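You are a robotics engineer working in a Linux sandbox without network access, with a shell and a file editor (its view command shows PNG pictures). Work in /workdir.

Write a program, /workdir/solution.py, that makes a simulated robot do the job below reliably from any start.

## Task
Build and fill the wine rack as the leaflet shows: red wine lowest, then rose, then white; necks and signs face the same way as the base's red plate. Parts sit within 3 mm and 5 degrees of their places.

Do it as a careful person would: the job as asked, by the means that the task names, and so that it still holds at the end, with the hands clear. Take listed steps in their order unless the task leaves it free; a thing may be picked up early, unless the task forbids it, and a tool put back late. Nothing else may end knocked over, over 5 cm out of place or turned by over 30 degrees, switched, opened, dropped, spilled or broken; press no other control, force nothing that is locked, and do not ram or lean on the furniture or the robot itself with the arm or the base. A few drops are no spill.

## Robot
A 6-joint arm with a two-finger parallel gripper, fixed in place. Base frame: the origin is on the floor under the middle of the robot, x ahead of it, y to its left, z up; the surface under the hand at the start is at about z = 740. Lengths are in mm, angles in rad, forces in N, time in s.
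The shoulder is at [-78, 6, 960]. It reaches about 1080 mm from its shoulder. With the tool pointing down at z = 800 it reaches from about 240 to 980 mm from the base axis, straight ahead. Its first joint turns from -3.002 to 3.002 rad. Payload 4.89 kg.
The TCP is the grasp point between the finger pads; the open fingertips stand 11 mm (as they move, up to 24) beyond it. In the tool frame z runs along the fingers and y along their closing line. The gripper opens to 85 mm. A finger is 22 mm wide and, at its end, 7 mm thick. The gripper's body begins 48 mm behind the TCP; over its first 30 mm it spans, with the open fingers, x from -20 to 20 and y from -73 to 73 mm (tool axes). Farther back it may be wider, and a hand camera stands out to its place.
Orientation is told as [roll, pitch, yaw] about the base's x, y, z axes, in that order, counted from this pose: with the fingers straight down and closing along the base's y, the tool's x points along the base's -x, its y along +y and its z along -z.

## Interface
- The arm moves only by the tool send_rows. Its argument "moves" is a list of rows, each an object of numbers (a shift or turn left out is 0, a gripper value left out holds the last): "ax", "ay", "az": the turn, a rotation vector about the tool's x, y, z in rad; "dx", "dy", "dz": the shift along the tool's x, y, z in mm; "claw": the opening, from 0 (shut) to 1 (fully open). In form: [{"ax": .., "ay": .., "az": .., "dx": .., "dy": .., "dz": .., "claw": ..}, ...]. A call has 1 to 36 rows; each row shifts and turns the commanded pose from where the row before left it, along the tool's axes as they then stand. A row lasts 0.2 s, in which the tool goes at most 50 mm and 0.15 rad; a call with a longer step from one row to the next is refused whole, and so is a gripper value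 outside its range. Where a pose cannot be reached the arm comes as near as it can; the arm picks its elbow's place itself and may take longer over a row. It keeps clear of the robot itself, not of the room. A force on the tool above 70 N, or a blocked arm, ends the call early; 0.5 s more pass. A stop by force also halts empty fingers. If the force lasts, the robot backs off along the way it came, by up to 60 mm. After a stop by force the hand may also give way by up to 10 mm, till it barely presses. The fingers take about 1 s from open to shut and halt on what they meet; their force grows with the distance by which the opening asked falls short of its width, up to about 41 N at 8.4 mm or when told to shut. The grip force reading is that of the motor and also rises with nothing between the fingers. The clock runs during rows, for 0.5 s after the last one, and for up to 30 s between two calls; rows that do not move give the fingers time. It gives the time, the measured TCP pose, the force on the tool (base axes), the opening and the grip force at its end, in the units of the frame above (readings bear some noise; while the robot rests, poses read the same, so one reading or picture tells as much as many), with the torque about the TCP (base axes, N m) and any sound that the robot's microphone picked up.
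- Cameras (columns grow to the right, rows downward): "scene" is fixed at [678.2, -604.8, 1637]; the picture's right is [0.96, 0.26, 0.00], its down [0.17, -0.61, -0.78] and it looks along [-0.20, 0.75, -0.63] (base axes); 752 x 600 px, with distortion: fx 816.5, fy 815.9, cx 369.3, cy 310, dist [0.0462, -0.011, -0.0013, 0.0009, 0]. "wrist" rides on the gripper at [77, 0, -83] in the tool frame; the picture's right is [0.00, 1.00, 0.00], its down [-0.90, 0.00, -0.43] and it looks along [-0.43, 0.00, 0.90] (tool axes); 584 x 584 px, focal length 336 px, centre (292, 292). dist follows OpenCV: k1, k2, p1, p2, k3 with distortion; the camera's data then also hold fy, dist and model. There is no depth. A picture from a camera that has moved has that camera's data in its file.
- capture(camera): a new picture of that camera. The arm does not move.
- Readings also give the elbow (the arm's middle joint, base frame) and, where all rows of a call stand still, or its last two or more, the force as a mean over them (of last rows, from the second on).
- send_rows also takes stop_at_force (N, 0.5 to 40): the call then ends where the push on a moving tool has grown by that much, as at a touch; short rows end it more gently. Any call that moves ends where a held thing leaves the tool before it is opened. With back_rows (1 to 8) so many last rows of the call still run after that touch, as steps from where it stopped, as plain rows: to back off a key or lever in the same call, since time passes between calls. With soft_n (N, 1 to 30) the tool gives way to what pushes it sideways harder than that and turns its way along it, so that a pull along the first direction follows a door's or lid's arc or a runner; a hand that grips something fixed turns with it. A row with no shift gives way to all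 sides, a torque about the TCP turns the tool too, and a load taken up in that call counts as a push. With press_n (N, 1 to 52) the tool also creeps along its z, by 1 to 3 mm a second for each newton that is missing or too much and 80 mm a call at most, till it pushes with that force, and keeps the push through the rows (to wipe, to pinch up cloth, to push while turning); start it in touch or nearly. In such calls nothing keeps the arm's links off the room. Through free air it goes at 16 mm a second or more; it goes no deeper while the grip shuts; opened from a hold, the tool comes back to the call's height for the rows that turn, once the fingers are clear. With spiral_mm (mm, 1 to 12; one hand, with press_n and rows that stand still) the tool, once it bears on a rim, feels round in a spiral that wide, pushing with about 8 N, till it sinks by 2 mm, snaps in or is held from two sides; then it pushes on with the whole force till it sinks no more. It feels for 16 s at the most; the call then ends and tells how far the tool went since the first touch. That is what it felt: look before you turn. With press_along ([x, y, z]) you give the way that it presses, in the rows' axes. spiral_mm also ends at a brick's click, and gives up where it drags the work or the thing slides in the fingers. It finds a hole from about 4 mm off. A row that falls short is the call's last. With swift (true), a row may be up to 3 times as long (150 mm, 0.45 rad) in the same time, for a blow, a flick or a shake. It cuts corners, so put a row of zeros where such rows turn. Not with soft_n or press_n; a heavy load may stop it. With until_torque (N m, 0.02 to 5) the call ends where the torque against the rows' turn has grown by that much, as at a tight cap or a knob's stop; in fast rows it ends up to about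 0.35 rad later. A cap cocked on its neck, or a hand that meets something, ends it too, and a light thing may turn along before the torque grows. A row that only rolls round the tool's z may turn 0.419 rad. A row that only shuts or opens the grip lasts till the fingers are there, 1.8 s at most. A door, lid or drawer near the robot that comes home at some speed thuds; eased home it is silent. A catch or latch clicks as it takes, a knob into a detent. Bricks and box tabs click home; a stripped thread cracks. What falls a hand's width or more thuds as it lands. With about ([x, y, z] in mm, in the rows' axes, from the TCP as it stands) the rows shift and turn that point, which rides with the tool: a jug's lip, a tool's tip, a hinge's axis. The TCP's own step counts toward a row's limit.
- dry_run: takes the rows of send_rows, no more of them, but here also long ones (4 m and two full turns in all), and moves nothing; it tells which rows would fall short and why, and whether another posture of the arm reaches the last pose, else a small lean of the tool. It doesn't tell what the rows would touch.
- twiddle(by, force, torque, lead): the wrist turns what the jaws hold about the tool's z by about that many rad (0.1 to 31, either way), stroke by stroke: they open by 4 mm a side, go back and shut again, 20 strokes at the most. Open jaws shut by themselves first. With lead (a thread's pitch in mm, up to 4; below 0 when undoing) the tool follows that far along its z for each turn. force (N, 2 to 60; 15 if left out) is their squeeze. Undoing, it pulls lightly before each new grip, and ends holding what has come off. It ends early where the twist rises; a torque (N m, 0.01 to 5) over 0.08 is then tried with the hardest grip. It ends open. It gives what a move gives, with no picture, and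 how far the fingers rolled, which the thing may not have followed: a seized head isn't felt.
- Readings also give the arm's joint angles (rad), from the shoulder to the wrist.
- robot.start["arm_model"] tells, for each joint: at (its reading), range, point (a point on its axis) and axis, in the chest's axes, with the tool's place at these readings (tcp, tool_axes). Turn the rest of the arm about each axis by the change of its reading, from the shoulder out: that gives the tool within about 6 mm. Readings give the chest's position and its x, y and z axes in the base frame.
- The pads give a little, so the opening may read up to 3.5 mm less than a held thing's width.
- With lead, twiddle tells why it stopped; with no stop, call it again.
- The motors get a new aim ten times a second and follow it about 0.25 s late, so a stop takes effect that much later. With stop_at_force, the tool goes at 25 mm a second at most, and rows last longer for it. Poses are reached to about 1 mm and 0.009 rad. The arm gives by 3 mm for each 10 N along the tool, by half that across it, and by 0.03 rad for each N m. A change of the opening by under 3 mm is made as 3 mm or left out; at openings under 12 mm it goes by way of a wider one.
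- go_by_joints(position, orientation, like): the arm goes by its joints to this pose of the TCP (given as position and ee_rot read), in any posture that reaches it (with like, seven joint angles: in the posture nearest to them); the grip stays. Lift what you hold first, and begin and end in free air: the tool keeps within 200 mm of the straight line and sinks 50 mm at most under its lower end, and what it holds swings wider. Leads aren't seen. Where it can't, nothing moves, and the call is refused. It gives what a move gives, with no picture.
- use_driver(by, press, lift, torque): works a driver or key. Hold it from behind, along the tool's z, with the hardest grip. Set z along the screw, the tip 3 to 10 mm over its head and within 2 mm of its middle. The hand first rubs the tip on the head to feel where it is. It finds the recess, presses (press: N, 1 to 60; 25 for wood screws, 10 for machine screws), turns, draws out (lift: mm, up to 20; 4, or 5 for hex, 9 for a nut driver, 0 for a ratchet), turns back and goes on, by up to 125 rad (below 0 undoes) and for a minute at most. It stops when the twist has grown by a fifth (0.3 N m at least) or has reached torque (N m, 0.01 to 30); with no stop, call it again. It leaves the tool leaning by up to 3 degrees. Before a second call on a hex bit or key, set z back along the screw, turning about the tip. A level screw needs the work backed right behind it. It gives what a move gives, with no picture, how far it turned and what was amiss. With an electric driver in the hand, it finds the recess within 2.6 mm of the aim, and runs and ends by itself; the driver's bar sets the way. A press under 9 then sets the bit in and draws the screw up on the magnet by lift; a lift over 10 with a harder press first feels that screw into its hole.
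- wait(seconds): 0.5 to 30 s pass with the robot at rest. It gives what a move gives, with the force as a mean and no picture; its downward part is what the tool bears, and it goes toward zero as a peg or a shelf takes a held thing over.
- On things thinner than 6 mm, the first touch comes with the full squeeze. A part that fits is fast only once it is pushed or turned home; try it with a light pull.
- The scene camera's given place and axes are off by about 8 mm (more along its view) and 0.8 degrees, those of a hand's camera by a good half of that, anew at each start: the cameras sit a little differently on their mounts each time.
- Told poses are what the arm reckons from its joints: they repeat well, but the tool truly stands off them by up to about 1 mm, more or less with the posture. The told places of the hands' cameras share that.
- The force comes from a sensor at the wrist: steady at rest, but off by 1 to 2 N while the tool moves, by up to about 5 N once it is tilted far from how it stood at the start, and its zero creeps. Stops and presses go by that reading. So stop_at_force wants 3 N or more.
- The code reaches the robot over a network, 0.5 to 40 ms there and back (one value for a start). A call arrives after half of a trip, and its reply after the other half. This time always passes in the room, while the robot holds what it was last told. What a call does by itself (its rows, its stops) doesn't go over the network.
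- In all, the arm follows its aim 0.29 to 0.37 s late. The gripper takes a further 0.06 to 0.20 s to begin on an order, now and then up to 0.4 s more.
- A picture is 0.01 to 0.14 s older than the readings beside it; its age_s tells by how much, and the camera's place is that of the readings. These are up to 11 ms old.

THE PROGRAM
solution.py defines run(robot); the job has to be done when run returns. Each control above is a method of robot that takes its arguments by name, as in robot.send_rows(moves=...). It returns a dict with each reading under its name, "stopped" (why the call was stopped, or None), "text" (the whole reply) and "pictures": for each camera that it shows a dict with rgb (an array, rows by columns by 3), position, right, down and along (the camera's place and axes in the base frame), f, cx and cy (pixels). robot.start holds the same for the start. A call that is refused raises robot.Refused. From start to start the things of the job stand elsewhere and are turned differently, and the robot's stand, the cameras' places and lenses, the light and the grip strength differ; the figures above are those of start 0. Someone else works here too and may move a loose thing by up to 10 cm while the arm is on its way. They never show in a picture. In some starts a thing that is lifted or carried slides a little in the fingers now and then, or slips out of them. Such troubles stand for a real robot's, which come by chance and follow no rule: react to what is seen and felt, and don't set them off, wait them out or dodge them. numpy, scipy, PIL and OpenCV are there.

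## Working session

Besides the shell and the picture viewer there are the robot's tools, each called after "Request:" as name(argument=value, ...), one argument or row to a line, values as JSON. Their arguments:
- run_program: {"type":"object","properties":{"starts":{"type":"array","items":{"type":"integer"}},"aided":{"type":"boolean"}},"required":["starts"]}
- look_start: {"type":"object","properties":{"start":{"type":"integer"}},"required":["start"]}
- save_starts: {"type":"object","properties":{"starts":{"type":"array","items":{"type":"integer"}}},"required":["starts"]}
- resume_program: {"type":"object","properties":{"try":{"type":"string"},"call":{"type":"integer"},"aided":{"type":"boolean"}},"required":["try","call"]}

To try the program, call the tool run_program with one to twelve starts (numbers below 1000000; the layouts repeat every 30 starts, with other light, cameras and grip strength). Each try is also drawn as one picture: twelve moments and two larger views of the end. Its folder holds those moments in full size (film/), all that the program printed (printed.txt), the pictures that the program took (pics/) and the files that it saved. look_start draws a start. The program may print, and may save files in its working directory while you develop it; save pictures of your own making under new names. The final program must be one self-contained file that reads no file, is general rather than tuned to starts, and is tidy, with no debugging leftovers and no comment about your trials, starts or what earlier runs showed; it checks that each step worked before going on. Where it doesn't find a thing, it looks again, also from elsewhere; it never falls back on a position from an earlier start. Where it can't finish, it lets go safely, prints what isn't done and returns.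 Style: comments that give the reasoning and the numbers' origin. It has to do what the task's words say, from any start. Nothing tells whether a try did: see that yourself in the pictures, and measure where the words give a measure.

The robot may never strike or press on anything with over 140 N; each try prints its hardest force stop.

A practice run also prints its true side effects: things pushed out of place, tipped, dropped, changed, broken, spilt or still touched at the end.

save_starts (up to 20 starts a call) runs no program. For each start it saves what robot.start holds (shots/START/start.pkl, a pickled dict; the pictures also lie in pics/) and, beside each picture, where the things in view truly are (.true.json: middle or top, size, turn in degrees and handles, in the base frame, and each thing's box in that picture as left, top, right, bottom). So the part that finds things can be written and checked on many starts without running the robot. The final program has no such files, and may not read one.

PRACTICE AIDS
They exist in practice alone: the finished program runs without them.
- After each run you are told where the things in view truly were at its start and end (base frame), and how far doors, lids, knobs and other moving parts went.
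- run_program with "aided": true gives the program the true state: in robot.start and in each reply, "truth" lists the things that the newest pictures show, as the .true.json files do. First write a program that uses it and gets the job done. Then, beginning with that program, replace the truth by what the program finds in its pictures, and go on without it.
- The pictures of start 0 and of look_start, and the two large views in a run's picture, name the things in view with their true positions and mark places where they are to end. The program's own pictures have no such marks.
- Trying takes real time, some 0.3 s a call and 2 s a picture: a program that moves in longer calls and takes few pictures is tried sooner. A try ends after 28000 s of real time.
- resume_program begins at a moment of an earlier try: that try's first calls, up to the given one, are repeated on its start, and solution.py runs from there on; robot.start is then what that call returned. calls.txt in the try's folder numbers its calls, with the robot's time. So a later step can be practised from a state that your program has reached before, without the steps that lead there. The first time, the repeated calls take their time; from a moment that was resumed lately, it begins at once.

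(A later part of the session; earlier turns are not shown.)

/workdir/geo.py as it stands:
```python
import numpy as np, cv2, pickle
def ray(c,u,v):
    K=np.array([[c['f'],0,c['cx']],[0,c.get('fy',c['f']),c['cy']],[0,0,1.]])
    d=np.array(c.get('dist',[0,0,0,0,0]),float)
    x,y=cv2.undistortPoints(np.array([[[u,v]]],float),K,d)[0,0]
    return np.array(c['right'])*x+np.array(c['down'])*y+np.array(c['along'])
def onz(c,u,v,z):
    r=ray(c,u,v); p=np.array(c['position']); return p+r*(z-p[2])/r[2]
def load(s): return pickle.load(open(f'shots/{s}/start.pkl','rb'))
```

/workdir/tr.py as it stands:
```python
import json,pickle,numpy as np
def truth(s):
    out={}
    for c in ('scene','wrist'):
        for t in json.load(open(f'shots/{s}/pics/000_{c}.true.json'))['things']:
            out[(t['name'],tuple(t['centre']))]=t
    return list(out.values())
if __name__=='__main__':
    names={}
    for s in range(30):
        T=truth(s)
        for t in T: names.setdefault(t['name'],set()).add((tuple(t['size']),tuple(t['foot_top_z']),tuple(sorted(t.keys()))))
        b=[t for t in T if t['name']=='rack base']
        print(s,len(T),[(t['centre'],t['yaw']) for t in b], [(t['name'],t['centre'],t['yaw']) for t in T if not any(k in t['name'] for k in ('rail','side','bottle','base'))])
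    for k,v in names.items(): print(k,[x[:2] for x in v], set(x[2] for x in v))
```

View /workdir/runs/005_start0/film.png

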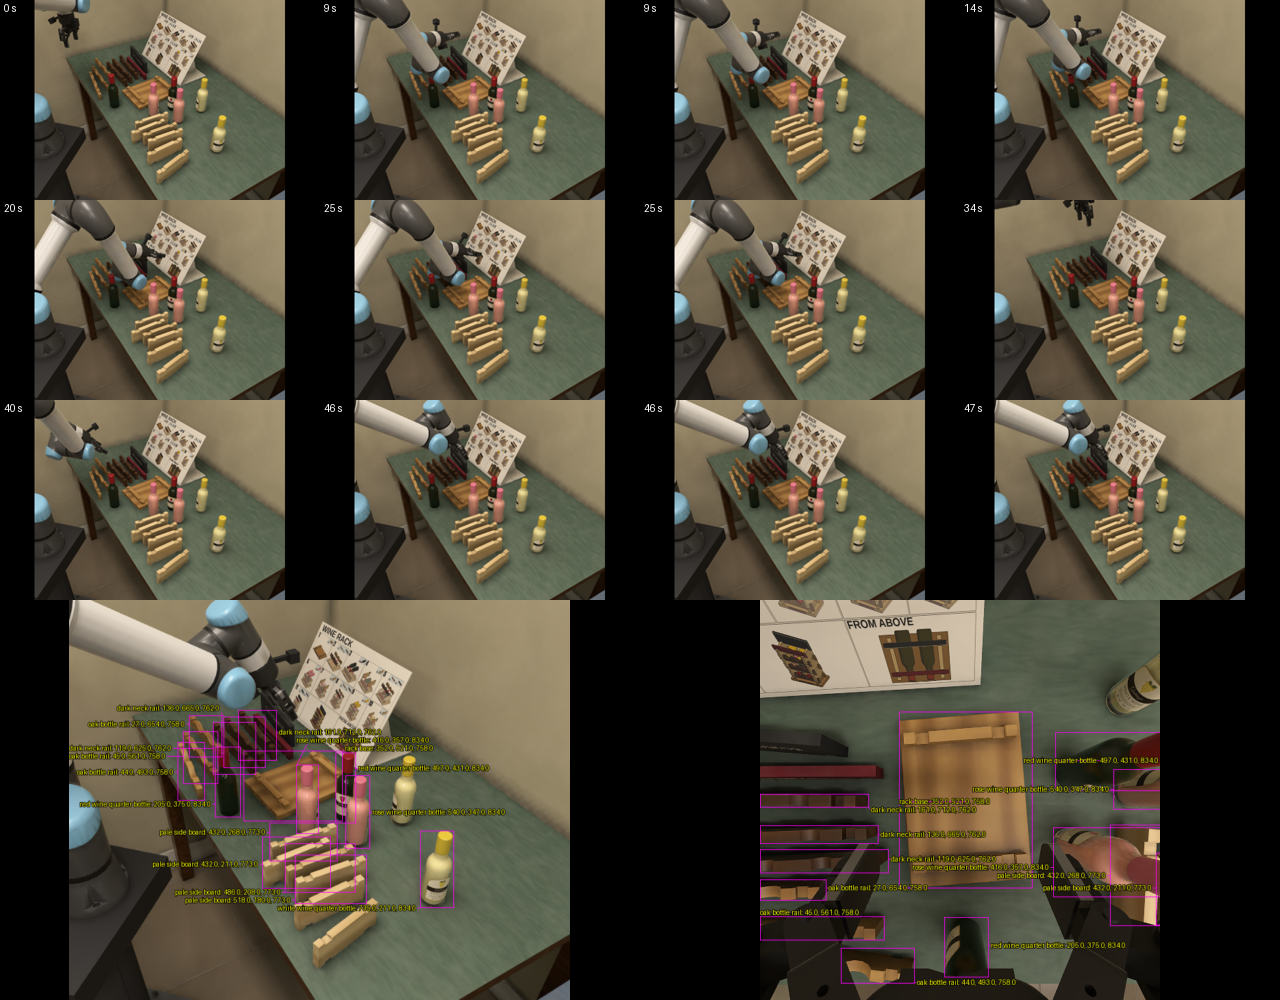

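```bash
cd /workdir; ls runs/005_start0 runs/005_start0/pics runs/005_start0/film; python3 -c "
from geo import *
for s in range(0,30,4):
    d=load(s); m=d['arm_model']; print(d['chest position'],d['chest axes'][0],m['point'][0],m['point'][1],m['range'][0], d['joint angles'])
"
```

```text
runs/005_start0:
calls.txt
film
film.png
pics
printed.txt
shots.pkl
solution.py

runs/005_start0/film:
00_0s.png
01_9s.png
02_9s.png
03_14s.png
04_20s.png
05_25s.png
06_25s.png
07_34s.png
08_40s.png
09_46s.png
10_46s.png
11_47s.png

runs/005_start0/pics:
000_scene.json
000_scene.png
000_wrist.json
000_wrist.png
007_wrist.json
007_wrist.png
010_wrist.json
010_wrist.png
014_wrist.json
014_wrist.png
017_wrist.json
017_wrist.png
021_wrist.json
021_wrist.png
024_wrist.json
024_wrist.png
027_wrist.json
027_wrist.png
031_wrist.json
031_wrist.png
034_wrist.json
034_wrist.png
037_wrist.json
037_wrist.png
043_wrist.json
043_wrist.png
046_wrist.json
046_wrist.png
050_wrist.json
050_wrist.png
[0.1, -0.1, 960.0] [1.0, 0.0, 0.0] [60.0, 0.0, 0.0] [-77.9, 5.9, 0.0] [-2.96706, 2.96706] [1.529, 0.072, 0.0, 1.866, 1.937, 1.571, 1.527]
[-0.1, 0.0, 960.1] [1.0, 0.0, 0.0] [60.0, 0.0, 0.0] [8.2, 127.9, 0.0] [-2.96706, 2.96706] [0.384, -0.201, 0.0, 2.016, 1.815, 1.569, 0.384]
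[0.3, 0.0, 960.0] [1.0, 0.0, 0.0] [60.0, 0.0, 0.0] [21.1, 132.4, 0.0] [-2.96706, 2.96706] [0.286, -0.168, 0.0, 1.925, 1.759, 1.571, 0.286]
[0.0, 0.1, 959.9] [1.0, 0.0, 0.0] [60.0, 0.0, 0.0] [60.5, 138.0, 0.0] [-2.96706, 2.96706] [-0.003, -0.003, 0.0, 1.848, 1.845, 1.571, -0.003]
[-0.0, -0.2, 959.8] [1.0, 0.0, 0.0] [60.0, 0.0, 0.0] [23.0, 132.9, 0.0] [-2.96706, 2.96706] [0.272, -0.164, 0.0, 1.895, 1.731, 1.571, 0.274]
[-0.0, -0.1, 960.0] [1.0, 0.0, 0.0] [60.0, 0.0, 0.0] [-60.2, 67.8, 0.0] [-2.96706, 2.96706] [1.058, 0.073, 0.0, 1.674, 1.747, 1.571, 1.056]
[-0.2, 0.0, 960.0] [1.0, 0.0, 0.0] [60.0, 0.0, 0.0] [-2.4, 123.1, 0.0] [-2.96706, 2.96706] [0.469, 0.009, 0.0, 1.806, 1.813, 1.571, 0.469]
[0.0, -0.1, 960.1] [1.0, 0.0, 0.0] [60.0, 0.0, 0.0] [-27.4, 106.8, 0.0] [-2.96706, 2.96706] [0.686, -0.091, 0.0, 1.993, 1.902, 1.571, 0.684]
```

```bash
cd /workdir; cat > kin.py <<'E'
import numpy as np
from scipy.spatial.transform import Rotation as Rot
R0=np.diag([-1.,1,-1]); Z=np.array([0,0,1.])
BASE=np.array([60.,0,960]); L1,L2,D4,D5,D6=425.,392.,134.,100.,242.
def rv(v): return Rot.from_rotvec(v).as_matrix()
def fk(q):
    er=np.array([np.cos(q[0]),np.sin(q[0]),0]); et=np.cross(Z,er)
    el=BASE+L1*(np.sin(q[1])*er+np.cos(q[1])*Z)
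    w=el+L2*(np.sin(q[1]+q[2])*er+np.cos(q[1]+q[2])*Z)+D4*et
    ph=q[1]+q[2]-q[3]
    u=np.cos(ph)*er-np.sin(ph)*Z
    R=rv(Z*q[0])@rv([0,ph,0])@rv([-(q[4]-np.pi/2),0,0])@rv([0,0,-q[5]])@R0
    return w+D5*u+D6*R[:,2],R,el,w,w+D5*u
def ik(p,R,flip=1):
    w2=p-D6*R[:,2]-BASE
    r=np.hypot(w2[0],w2[1])
    if r<D4+1: return None
    q1=np.arctan2(w2[1],w2[0])-np.arcsin(D4/r)
    er=np.array([np.cos(q1),np.sin(q1),0]); et=np.cross(Z,er)
    u=np.cross(R[:,2],et)*flip; u/=np.linalg.norm(u)
    ph=np.arctan2(-u[2],u@er)
    w=w2-D5*u; a,b=w@er,w[2]
    c=(a*a+b*b-L1*L1-L2*L2)/(2*L1*L2)
    if abs(c)>1: return None
    q3=np.arccos(c); q2=np.arctan2(a,b)-np.arctan2(L2*np.sin(q3),L1+L2*c)
    q4=(q2+q3-ph+1.3)%(2*np.pi)-1.3
    M=(rv(Z*q1)@rv([0,ph,0])).T@R@R0
    q5=np.pi/2-np.arctan2(-M[1,2],M[2,2]); q5=(q5+np.pi)%(2*np.pi)-np.pi
    q6=-np.arctan2(-M[0,1],M[0,0])
    return np.array([q1,q2,q3,q4,q5,q6])
if __name__=='__main__':
    np.set_printoptions(precision=3,suppress=True)
    print(fk([1.52838, 0.07208, 1.86541, 1.93801, 1.57149, 1.52786])[:2])
    for q in ([1.536, 0.375, 2.168, 3.255, 2.087, -2.601],[0.866, 0.063, 2.112, 2.634, 1.606, -3.063]):
        p,R=fk(q)[:2]; print(p,ik(p,R),ik(p,R,-1)); print(p+R@[77,0,-83], fk(ik(p,R,-1))[0])
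E
python3 kin.py
cat > exp_head.py <<'E'
import pickle, time
def pose(r): return np.array(r['position'],float), Rot.from_euler('xyz',r['ee_rot']).as_matrix()@R0
CAMP=np.array([77,0,-83.]); CAMR=np.array([[0,1,0],[-0.9023,0,-0.4311],[-0.4311,0,0.9023]]).T
def Rz(a): return rv([0,0,a])
class X:
    def __init__(s,robot): s.robot=robot; s.r=robot.start; s.shots=[]
    def move(s,p,R,claw=None,**kw):
        p=np.array(p,float)
        p0,Ra=pose(s.r)
        v=Rot.from_matrix(Ra.T@R).as_rotvec()
        n=int(max(1,np.ceil(np.linalg.norm(p-p0)/kw.pop('step',45)),np.ceil(np.linalg.norm(v)/0.14)))
        rows=[]
        for i in range(n):
            Ri=Ra@Rot.from_rotvec(v*i/n).as_matrix()
            d=Ri.T@(p-p0)/n
            rows.append(dict(dx=d[0],dy=d[1],dz=d[2],ax=v[0]/n,ay=v[1]/n,az=v[2]/n))
            if claw is not None: rows[-1]['claw']=claw
        s.r=s.robot.send_rows(moves=rows,**kw)
        p1,R1=pose(s.r)
        print('move',n,np.round(p1-p,1),np.round(Rot.from_matrix(R1@R.T).as_rotvec(),4),s.r['stopped'],s.r['contact_force'])
    def look(s,eye,at,up):
        eye=np.array(eye,float); a=np.array(at)-eye; a/=np.linalg.norm(a)
        d=-np.array(up,float); d-=a*(a@d); d/=np.linalg.norm(d)
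        Rc=np.array([np.cross(d,a),d,a]).T
        R=Rot.from_matrix(Rc@CAMR.T).as_matrix()
        s.move(eye-R@CAMP,R)
        s.snap()
    def snap(s,cam='wrist'):
        s.r=s.robot.wait(seconds=0.5)
        r=s.robot.capture(camera=cam)
        r['reading']=s.r
        s.shots.append(r)
    def save(s): pickle.dump(s.shots,open('shots.pkl','wb'))
E
cat > e1.py <<'E'
def run(robot):
    x=X(robot)
    x.move([200,550,1150.],Rz(.85)@R0)
    C=np.array([362,849,870.]); U=np.array([.75,-.66,0]); V=np.array([.33,.375,.866]); N=np.array([-.57,-.65,.5])
    x.look(C+N*330+V*40,C+V*50,-V)
    for u,v in [(-120,70),(0,70),(120,70),(120,-20),(0,-20),(-120,-20),(-120,-80),(0,-80),(120,-80)]:
        P=C+U*u+V*v
        x.look(P+N*170+V*(50 if v<-50 else 20),P+V*45,-V)
    x.move([200,600,1100.],Rz(.85)@R0)
    x.look([60,580,1050],[190,720,740],[-1,-1,0])
    x.look([-70,400,950],[130,620,740],[-1,-1,0])
    x.move([200,500,1100.],Rz(.85)@R0)
    x.look([350,520,1100],[400,570,740],[-1,-1,0])
    x.save()
E
mk(){ (sed '/^if __name__/,$d' kin.py; cat exp_head.py $1) > solution.py; }; mk e1.py; cat > mkexp.sh <<'E'
#!/bin/bash
(sed '/^if __name__/,$d' kin.py; cat exp_head.py $1) > solution.py
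E
chmod +x mkexp.sh
```

```text
(array([ -52.651,  501.901, 1001.404]), array([[-1.   , -0.001,  0.001],
       [-0.001,  1.   ,  0.   ],
       [-0.001,  0.   , -1.   ]]))
[ 65.973 589.914 937.622] [ 1.536  0.375  2.168  3.255  2.087 -2.601] [ 1.536  0.44   1.615 -0.375 -2.087  0.541]
[  59.127  580.186 1050.212] [ 65.973 589.914 937.622]
[318.258 497.329 988.947] [ 0.866  0.063  2.112  2.634  1.606 -3.063] [ 0.866  0.365  1.483 -0.835 -1.606  0.079]
[ 341.349  519.662 1097.51 ] [318.258 497.329 988.947]
```

Request:
run_program(
  starts=[0],
  aided=true,
)

```text
start 0: the program ran to its end; ended at 42 s after 42 calls; force stops 0; side effects: none; picture: runs/006_start0/film.png
truly, at the start (base frame, mm): rack base middle [352.0, 521.0, 758.0], turned -131.0 degrees; dark neck rail middle [119.0, 625.0, 762.0], turned -42.0 degrees; oak bottle rail middle [44.0, 493.0, 758.0], turned -53.0 degrees; red wine quarter bottle middle [205.0, 374.0, 834.0], turned -144.0 degrees; red wine quarter bottle middle [497.0, 431.0, 834.0], turned -12.0 degrees; pale side board middle [432.0, 268.0, 773.0], turned 41.0 degrees; pale side board middle [432.0, 211.0, 773.0], turned 45.0 degrees; dark neck rail middle [136.0, 665.0, 762.0], turned -43.0 degrees; oak bottle rail middle [45.0, 561.0, 758.0], turned -45.0 degrees; rose wine quarter bottle middle [416.0, 357.0, 834.0], turned 137.0 degrees; rose wine quarter bottle middle [540.0, 347.0, 834.0], turned 150.0 degrees; pale side board middle [486.0, 208.0, 773.0], turned 42.0 degrees; pale side board middle [518.0, 180.0, 773.0], turned 40.0 degrees; dark neck rail middle [161.0, 712.0, 762.0], turned -46.0 degrees; oak bottle rail middle [27.0, 654.0, 758.0], turned 137.0 degrees; white wine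 quarter bottle middle [735.0, 211.0, 834.0], turned 29.0 degrees
truly, at the end (base frame, mm): rack base middle [352.0, 521.0, 758.0], turned -131.0 degrees; dark neck rail middle [119.0, 625.0, 762.0], turned -42.0 degrees; oak bottle rail middle [44.0, 493.0, 758.0], turned -53.0 degrees; red wine quarter bottle middle [205.0, 374.0, 834.0], turned -144.0 degrees; red wine quarter bottle middle [497.0, 431.0, 834.0], turned -12.0 degrees; pale side board middle [432.0, 268.0, 773.0], turned 41.0 degrees; pale side board middle [432.0, 211.0, 773.0], turned 45.0 degrees; dark neck rail middle [136.0, 665.0, 762.0], turned -43.0 degrees; oak bottle rail middle [45.0, 561.0, 758.0], turned -45.0 degrees; rose wine quarter bottle middle [416.0, 357.0, 834.0], turned 137.0 degrees; rose wine quarter bottle middle [540.0, 347.0, 834.0], turned 150.0 degrees; pale side board middle [486.0, 208.0, 773.0], turned 42.0 degrees; pale side board middle [518.0, 180.0, 773.0], turned 40.0 degrees; dark neck rail middle [161.0, 712.0, 762.0], turned -46.0 degrees; oak bottle rail middle [27.0, 654.0, 758.0], turned 137.0 degrees; white wine quarter bottle middle [735.0, 211.0, 834.0], turned 29.0 degrees
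move 7 [0.7 0.1 0.5] [0.0041 0.0017 0.002 ] None [0.0, -0.5, 0.4]
move 5 [-0.4 -0.3 -1.2] [-0.0049 -0.001  -0.0008] None [3.3, -1.0, 1.0]
move 5 [0.7 0.  0.3] [-0.0114  0.0021 -0.0092] None [4.0, -1.7, 1.1]
move 3 [-0.6  1.3 -0.2] [0.003  0.0003 0.0023] None [3.9, -1.8, 0.8]
move 3 [ 0.9 -0.6 -0.1] [0.0052 0.0013 0.0043] None [4.4, -1.6, 1.2]
move 2 [ 1.9 -0.8  0.6] [-0.0044 -0.0021 -0.0058] None [4.4, -1.3, 1.4]
move 3 [-1.  -0.4  0.2] [-0.0056 -0.002   0.0005] None [4.0, -1.6, 1.4]
move 3 [ 0.   0.6 -0.1] [0.     0.0029 0.0023] None [4.1, -1.8, 1.2]
move 2 [-0.2 -0.3  0.4] [ 0.0015 -0.0024 -0.0054] None [2.8, -1.4, 0.8]
move 3 [ 1.2  0.3 -0. ] [-0.0011 -0.0023  0.0045] None [3.0, -1.3, 1.2]
move 3 [-1.6 -0.4 -0.8] [ 0.005   0.0046 -0.0026] None [3.0, -1.0, 1.0]
move 8 [-0.8  0.5 -0.4] [-0.0011 -0.0057 -0.002 ] None [0.4, 0.1, 0.2]
move 4 [1. 0. 1.] [0.0013 0.0058 0.0016] None [0.7, -0.4, 0.7]
move 5 [-0.2 -0.7 -0.7] [-0.0002  0.0016  0.0016] None [3.1, -0.7, 0.6]
move 7 [ 0.  -0.4  0.4] [ 0.0009 -0.0035 -0.004 ] None [0.2, 0.2, 0.1]
move 5 [-1.3  0.1  0.1] [-0.0009  0.0009 -0.0004] None [-1.1, 0.3, 0.1]
```

```bash
cd /workdir; python3 - <<'E'
import pickle,cv2,numpy as np
S=pickle.load(open('runs/006_start0/shots.pkl','rb'))
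print(S[0].keys())
ims=[cv2.resize(s['pictures']['wrist']['rgb'][::-1,::-1,::-1][110:],None,fx=1.3,fy=1.3,interpolation=cv2.INTER_CUBIC) for s in S]
cv2.imwrite('v/a.png',np.vstack([np.hstack(ims[1:4]),np.hstack(ims[6:3:-1]),np.hstack(ims[7:10])]))
ims=[cv2.resize(S[i]['pictures']['wrist']['rgb'][::-1,::-1,::-1],None,fx=1.5,fy=1.5,interpolation=cv2.INTER_CUBIC) for i in (0,10,11,12)]
cv2.imwrite('v/b.png',np.vstack([np.hstack(ims[:2]),np.hstack(ims[2:])]))
for s in S: print([t['name'] for t in s['truth']] if isinstance(s['truth'],list) else s['truth'])
E
```

```text
dict_keys(['stopped', 'text', 'taken', 'truth', 'pictures', 'reading'])
['rack base', 'dark neck rail', 'oak bottle rail', 'red wine quarter bottle', 'red wine quarter bottle', 'pale side board', 'pale side board', 'dark neck rail', 'oak bottle rail', 'rose wine quarter bottle', 'rose wine quarter bottle', 'pale side board', 'pale side board', 'dark neck rail', 'oak bottle rail', 'white wine quarter bottle']
['rack base', 'dark neck rail', 'oak bottle rail', 'red wine quarter bottle', 'red wine quarter bottle', 'pale side board', 'pale side board', 'dark neck rail', 'oak bottle rail', 'rose wine quarter bottle', 'rose wine quarter bottle', 'pale side board', 'pale side board', 'dark neck rail', 'oak bottle rail', 'white wine quarter bottle']
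['rack base', 'dark neck rail', 'oak bottle rail', 'red wine quarter bottle', 'red wine quarter bottle', 'pale side board', 'pale side board', 'dark neck rail', 'oak bottle rail', 'rose wine quarter bottle', 'rose wine quarter bottle', 'pale side board', 'pale side board', 'dark neck rail', 'oak bottle rail', 'white wine quarter bottle']
['rack base', 'dark neck rail', 'oak bottle rail', 'red wine quarter bottle', 'red wine quarter bottle', 'pale side board', 'pale side board', 'dark neck rail', 'oak bottle rail', 'rose wine quarter bottle', 'rose wine quarter bottle', 'pale side board', 'pale side board', 'dark neck rail', 'oak bottle rail', 'white wine quarter bottle']
['rack base', 'dark neck rail', 'oak bottle rail', 'red wine quarter bottle', 'red wine quarter bottle', 'pale side board', 'pale side board', 'dark neck rail', 'oak bottle rail', 'rose wine quarter bottle', 'rose wine quarter bottle', 'pale side board', 'pale side board', 'dark neck rail', 'oak bottle rail', 'white wine quarter bottle']
['rack base', 'dark neck rail', 'oak bottle rail', 'red wine quarter bottle', 'red wine quarter bottle', 'pale side board', 'pale side board', 'dark neck rail', 'oak bottle rail', 'rose wine quarter bottle', 'rose wine quarter bottle', 'pale side board', 'pale side board', 'dark neck rail', 'oak bottle rail', 'white wine quarter bottle']
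['rack base', 'dark neck rail', 'oak bottle rail', 'red wine quarter bottle', 'red wine quarter bottle', 'pale side board', 'pale side board', 'dark neck rail', 'oak bottle rail', 'rose wine quarter bottle', 'rose wine quarter bottle', 'pale side board', 'pale side board', 'dark neck rail', 'oak bottle rail', 'white wine quarter bottle']
['rack base', 'dark neck rail', 'oak bottle rail', 'red wine quarter bottle', 'red wine quarter bottle', 'pale side board', 'pale side board', 'dark neck rail', 'oak bottle rail', 'rose wine quarter bottle', 'rose wine quarter bottle', 'pale side board', 'pale side board', 'dark neck rail', 'oak bottle rail', 'white wine quarter bottle']
['rack base', 'dark neck rail', 'oak bottle rail', 'red wine quarter bottle', 'red wine quarter bottle', 'pale side board', 'pale side board', 'dark neck rail', 'oak bottle rail', 'rose wine quarter bottle', 'rose wine quarter bottle', 'pale side board', 'pale side board', 'dark neck rail', 'oak bottle rail', 'white wine quarter bottle']
['rack base', 'dark neck rail', 'oak bottle rail', 'red wine quarter bottle', 'red wine quarter bottle', 'pale side board', 'pale side board', 'dark neck rail', 'oak bottle rail', 'rose wine quarter bottle', 'rose wine quarter bottle', 'pale side board', 'pale side board', 'dark neck rail', 'oak bottle rail', 'white wine quarter bottle']
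['rack base', 'dark neck rail', 'oak bottle rail', 'red wine quarter bottle', 'red wine quarter bottle', 'pale side board', 'pale side board', 'dark neck rail', 'oak bottle rail', 'rose wine quarter bottle', 'rose wine quarter bottle', 'pale side board', 'pale side board', 'dark neck rail', 'oak bottle rail', 'white wine quarter bottle']
['rack base', 'dark neck rail', 'oak bottle rail', 'red wine quarter bottle', 'red wine quarter bottle', 'pale side board', 'pale side board', 'dark neck rail', 'oak bottle rail', 'rose wine quarter bottle', 'rose wine quarter bottle', 'pale side board', 'pale side board', 'dark neck rail', 'oak bottle rail', 'white wine quarter bottle']
['rack base', 'dark neck rail', 'oak bottle rail', 'red wine quarter bottle', 'red wine quarter bottle', 'pale side board', 'pale side board', 'dark neck rail', 'oak bottle rail', 'rose wine quarter bottle', 'rose wine quarter bottle', 'pale side board', 'pale side board', 'dark neck rail', 'oak bottle rail', 'white wine quarter bottle']
```

View /workdir/v/a.png

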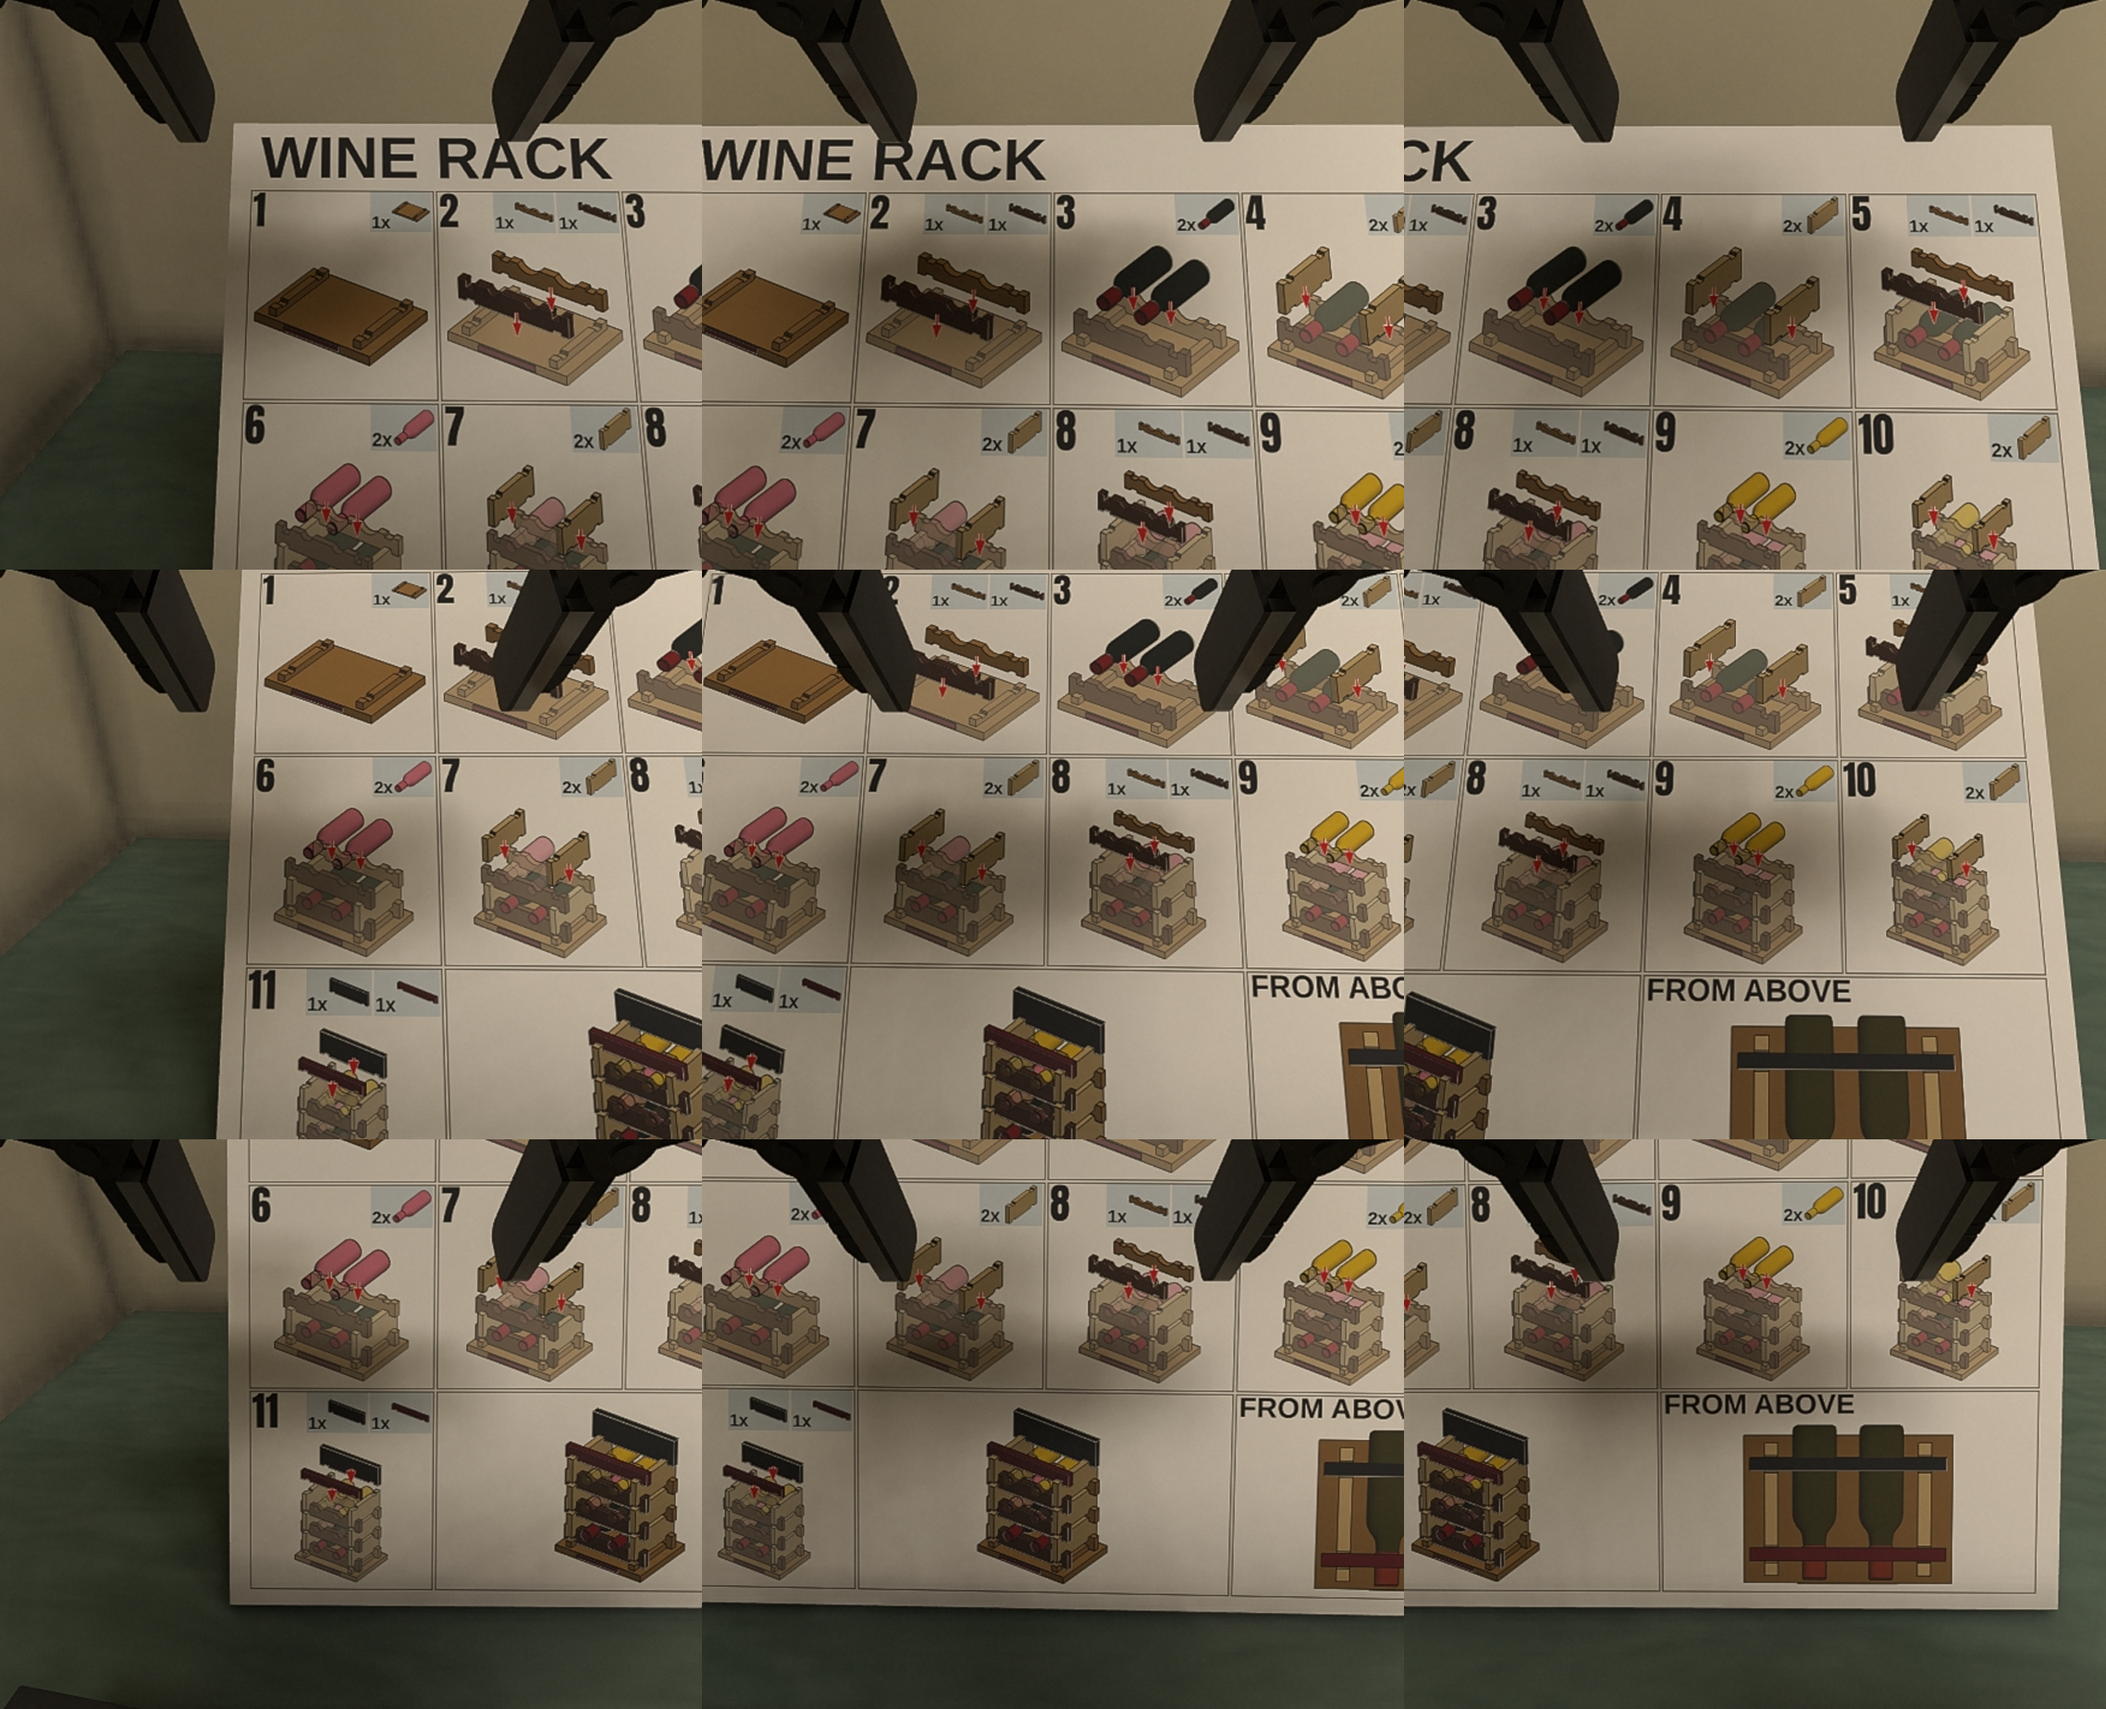

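View /workdir/v/b.png

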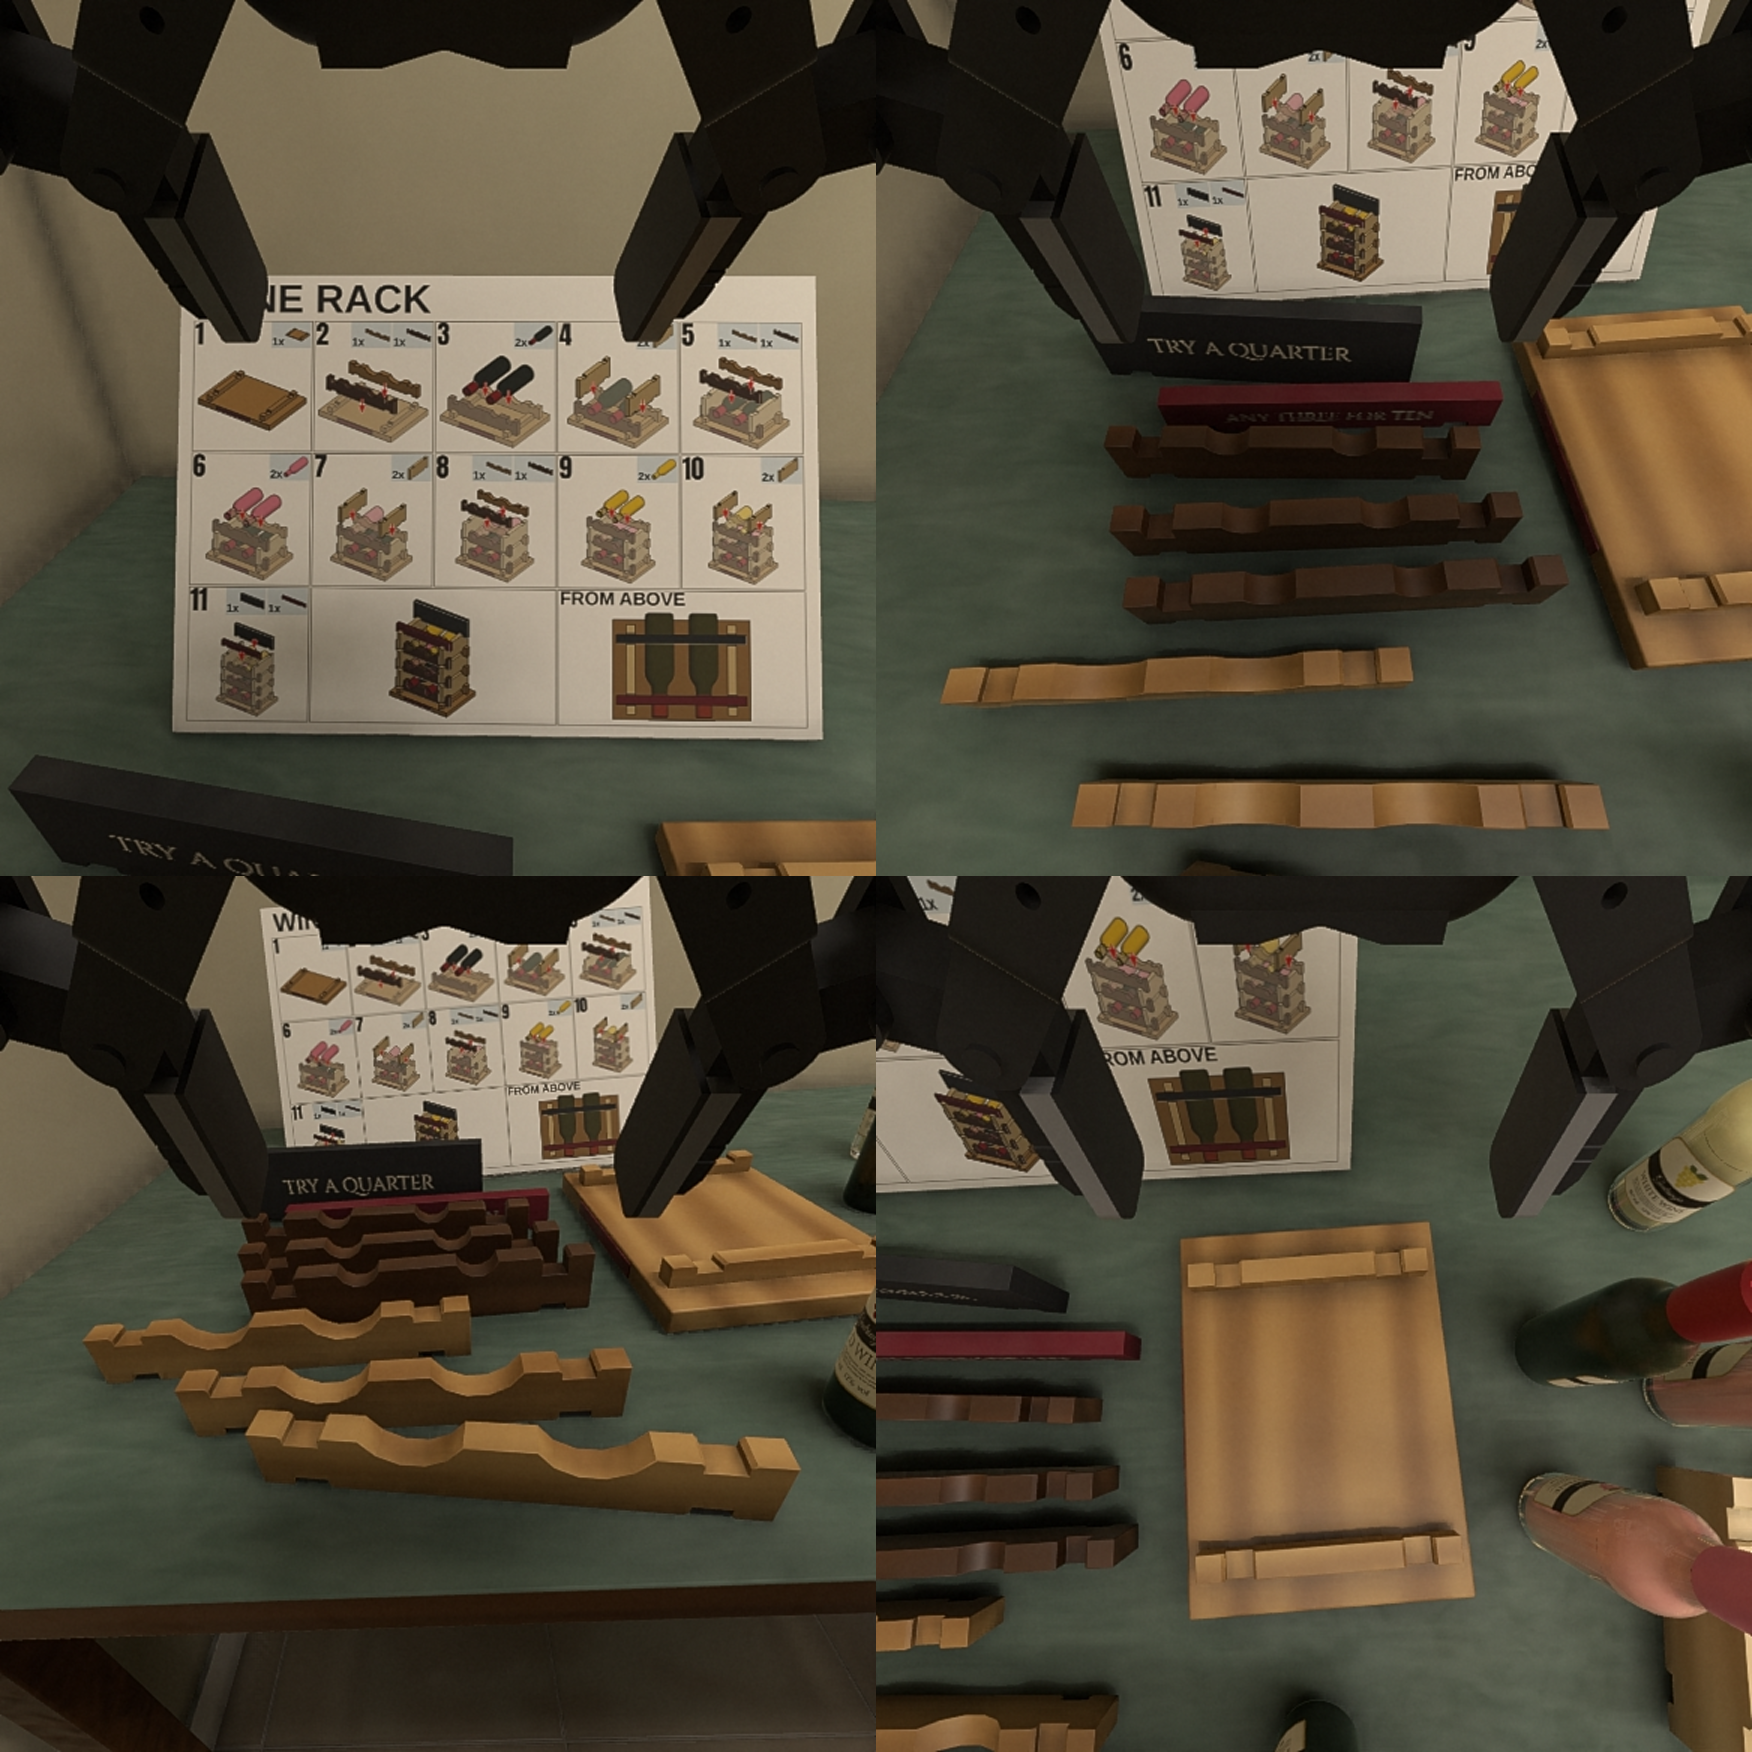

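```bash
cd /workdir; python3 - <<'E'
import cv2,numpy as np
a=cv2.imread('v/m3.png'); b=cv2.imread('v/m4.png')
cv2.imwrite('v/a.png',cv2.resize(np.vstack([a,b]),None,fx=0.75,fy=0.75,interpolation=cv2.INTER_AREA))
from tr import truth
for t in truth(12): print(t['name'],t['centre'],t['yaw'])
E
```

```text
rack base [538.0, 545.0, 758.0] -51.0
dark neck rail [304.0, 730.0, 762.0] -47.0
oak bottle rail [193.0, 647.0, 758.0] -45.0
red wine quarter bottle [889.0, 351.0, 834.0] 177.0
red wine quarter bottle [790.0, 336.0, 834.0] 134.0
pale side board [579.0, 342.0, 773.0] 50.0
pale side board [605.0, 307.0, 773.0] 46.0
dark neck rail [231.0, 541.0, 762.0] -46.0
oak bottle rail [221.0, 667.0, 758.0] -45.0
rose wine quarter bottle [754.0, 428.0, 834.0] -78.0
rose wine quarter bottle [689.0, 677.0, 834.0] -17.0
pale side board [639.0, 287.0, 773.0] 40.0
pale side board [673.0, 266.0, 773.0] 45.0
dark neck rail [379.0, 827.0, 762.0] -28.0
oak bottle rail [269.0, 686.0, 758.0] 127.0
white wine quarter bottle [862.0, 111.0, 834.0] -31.0
```

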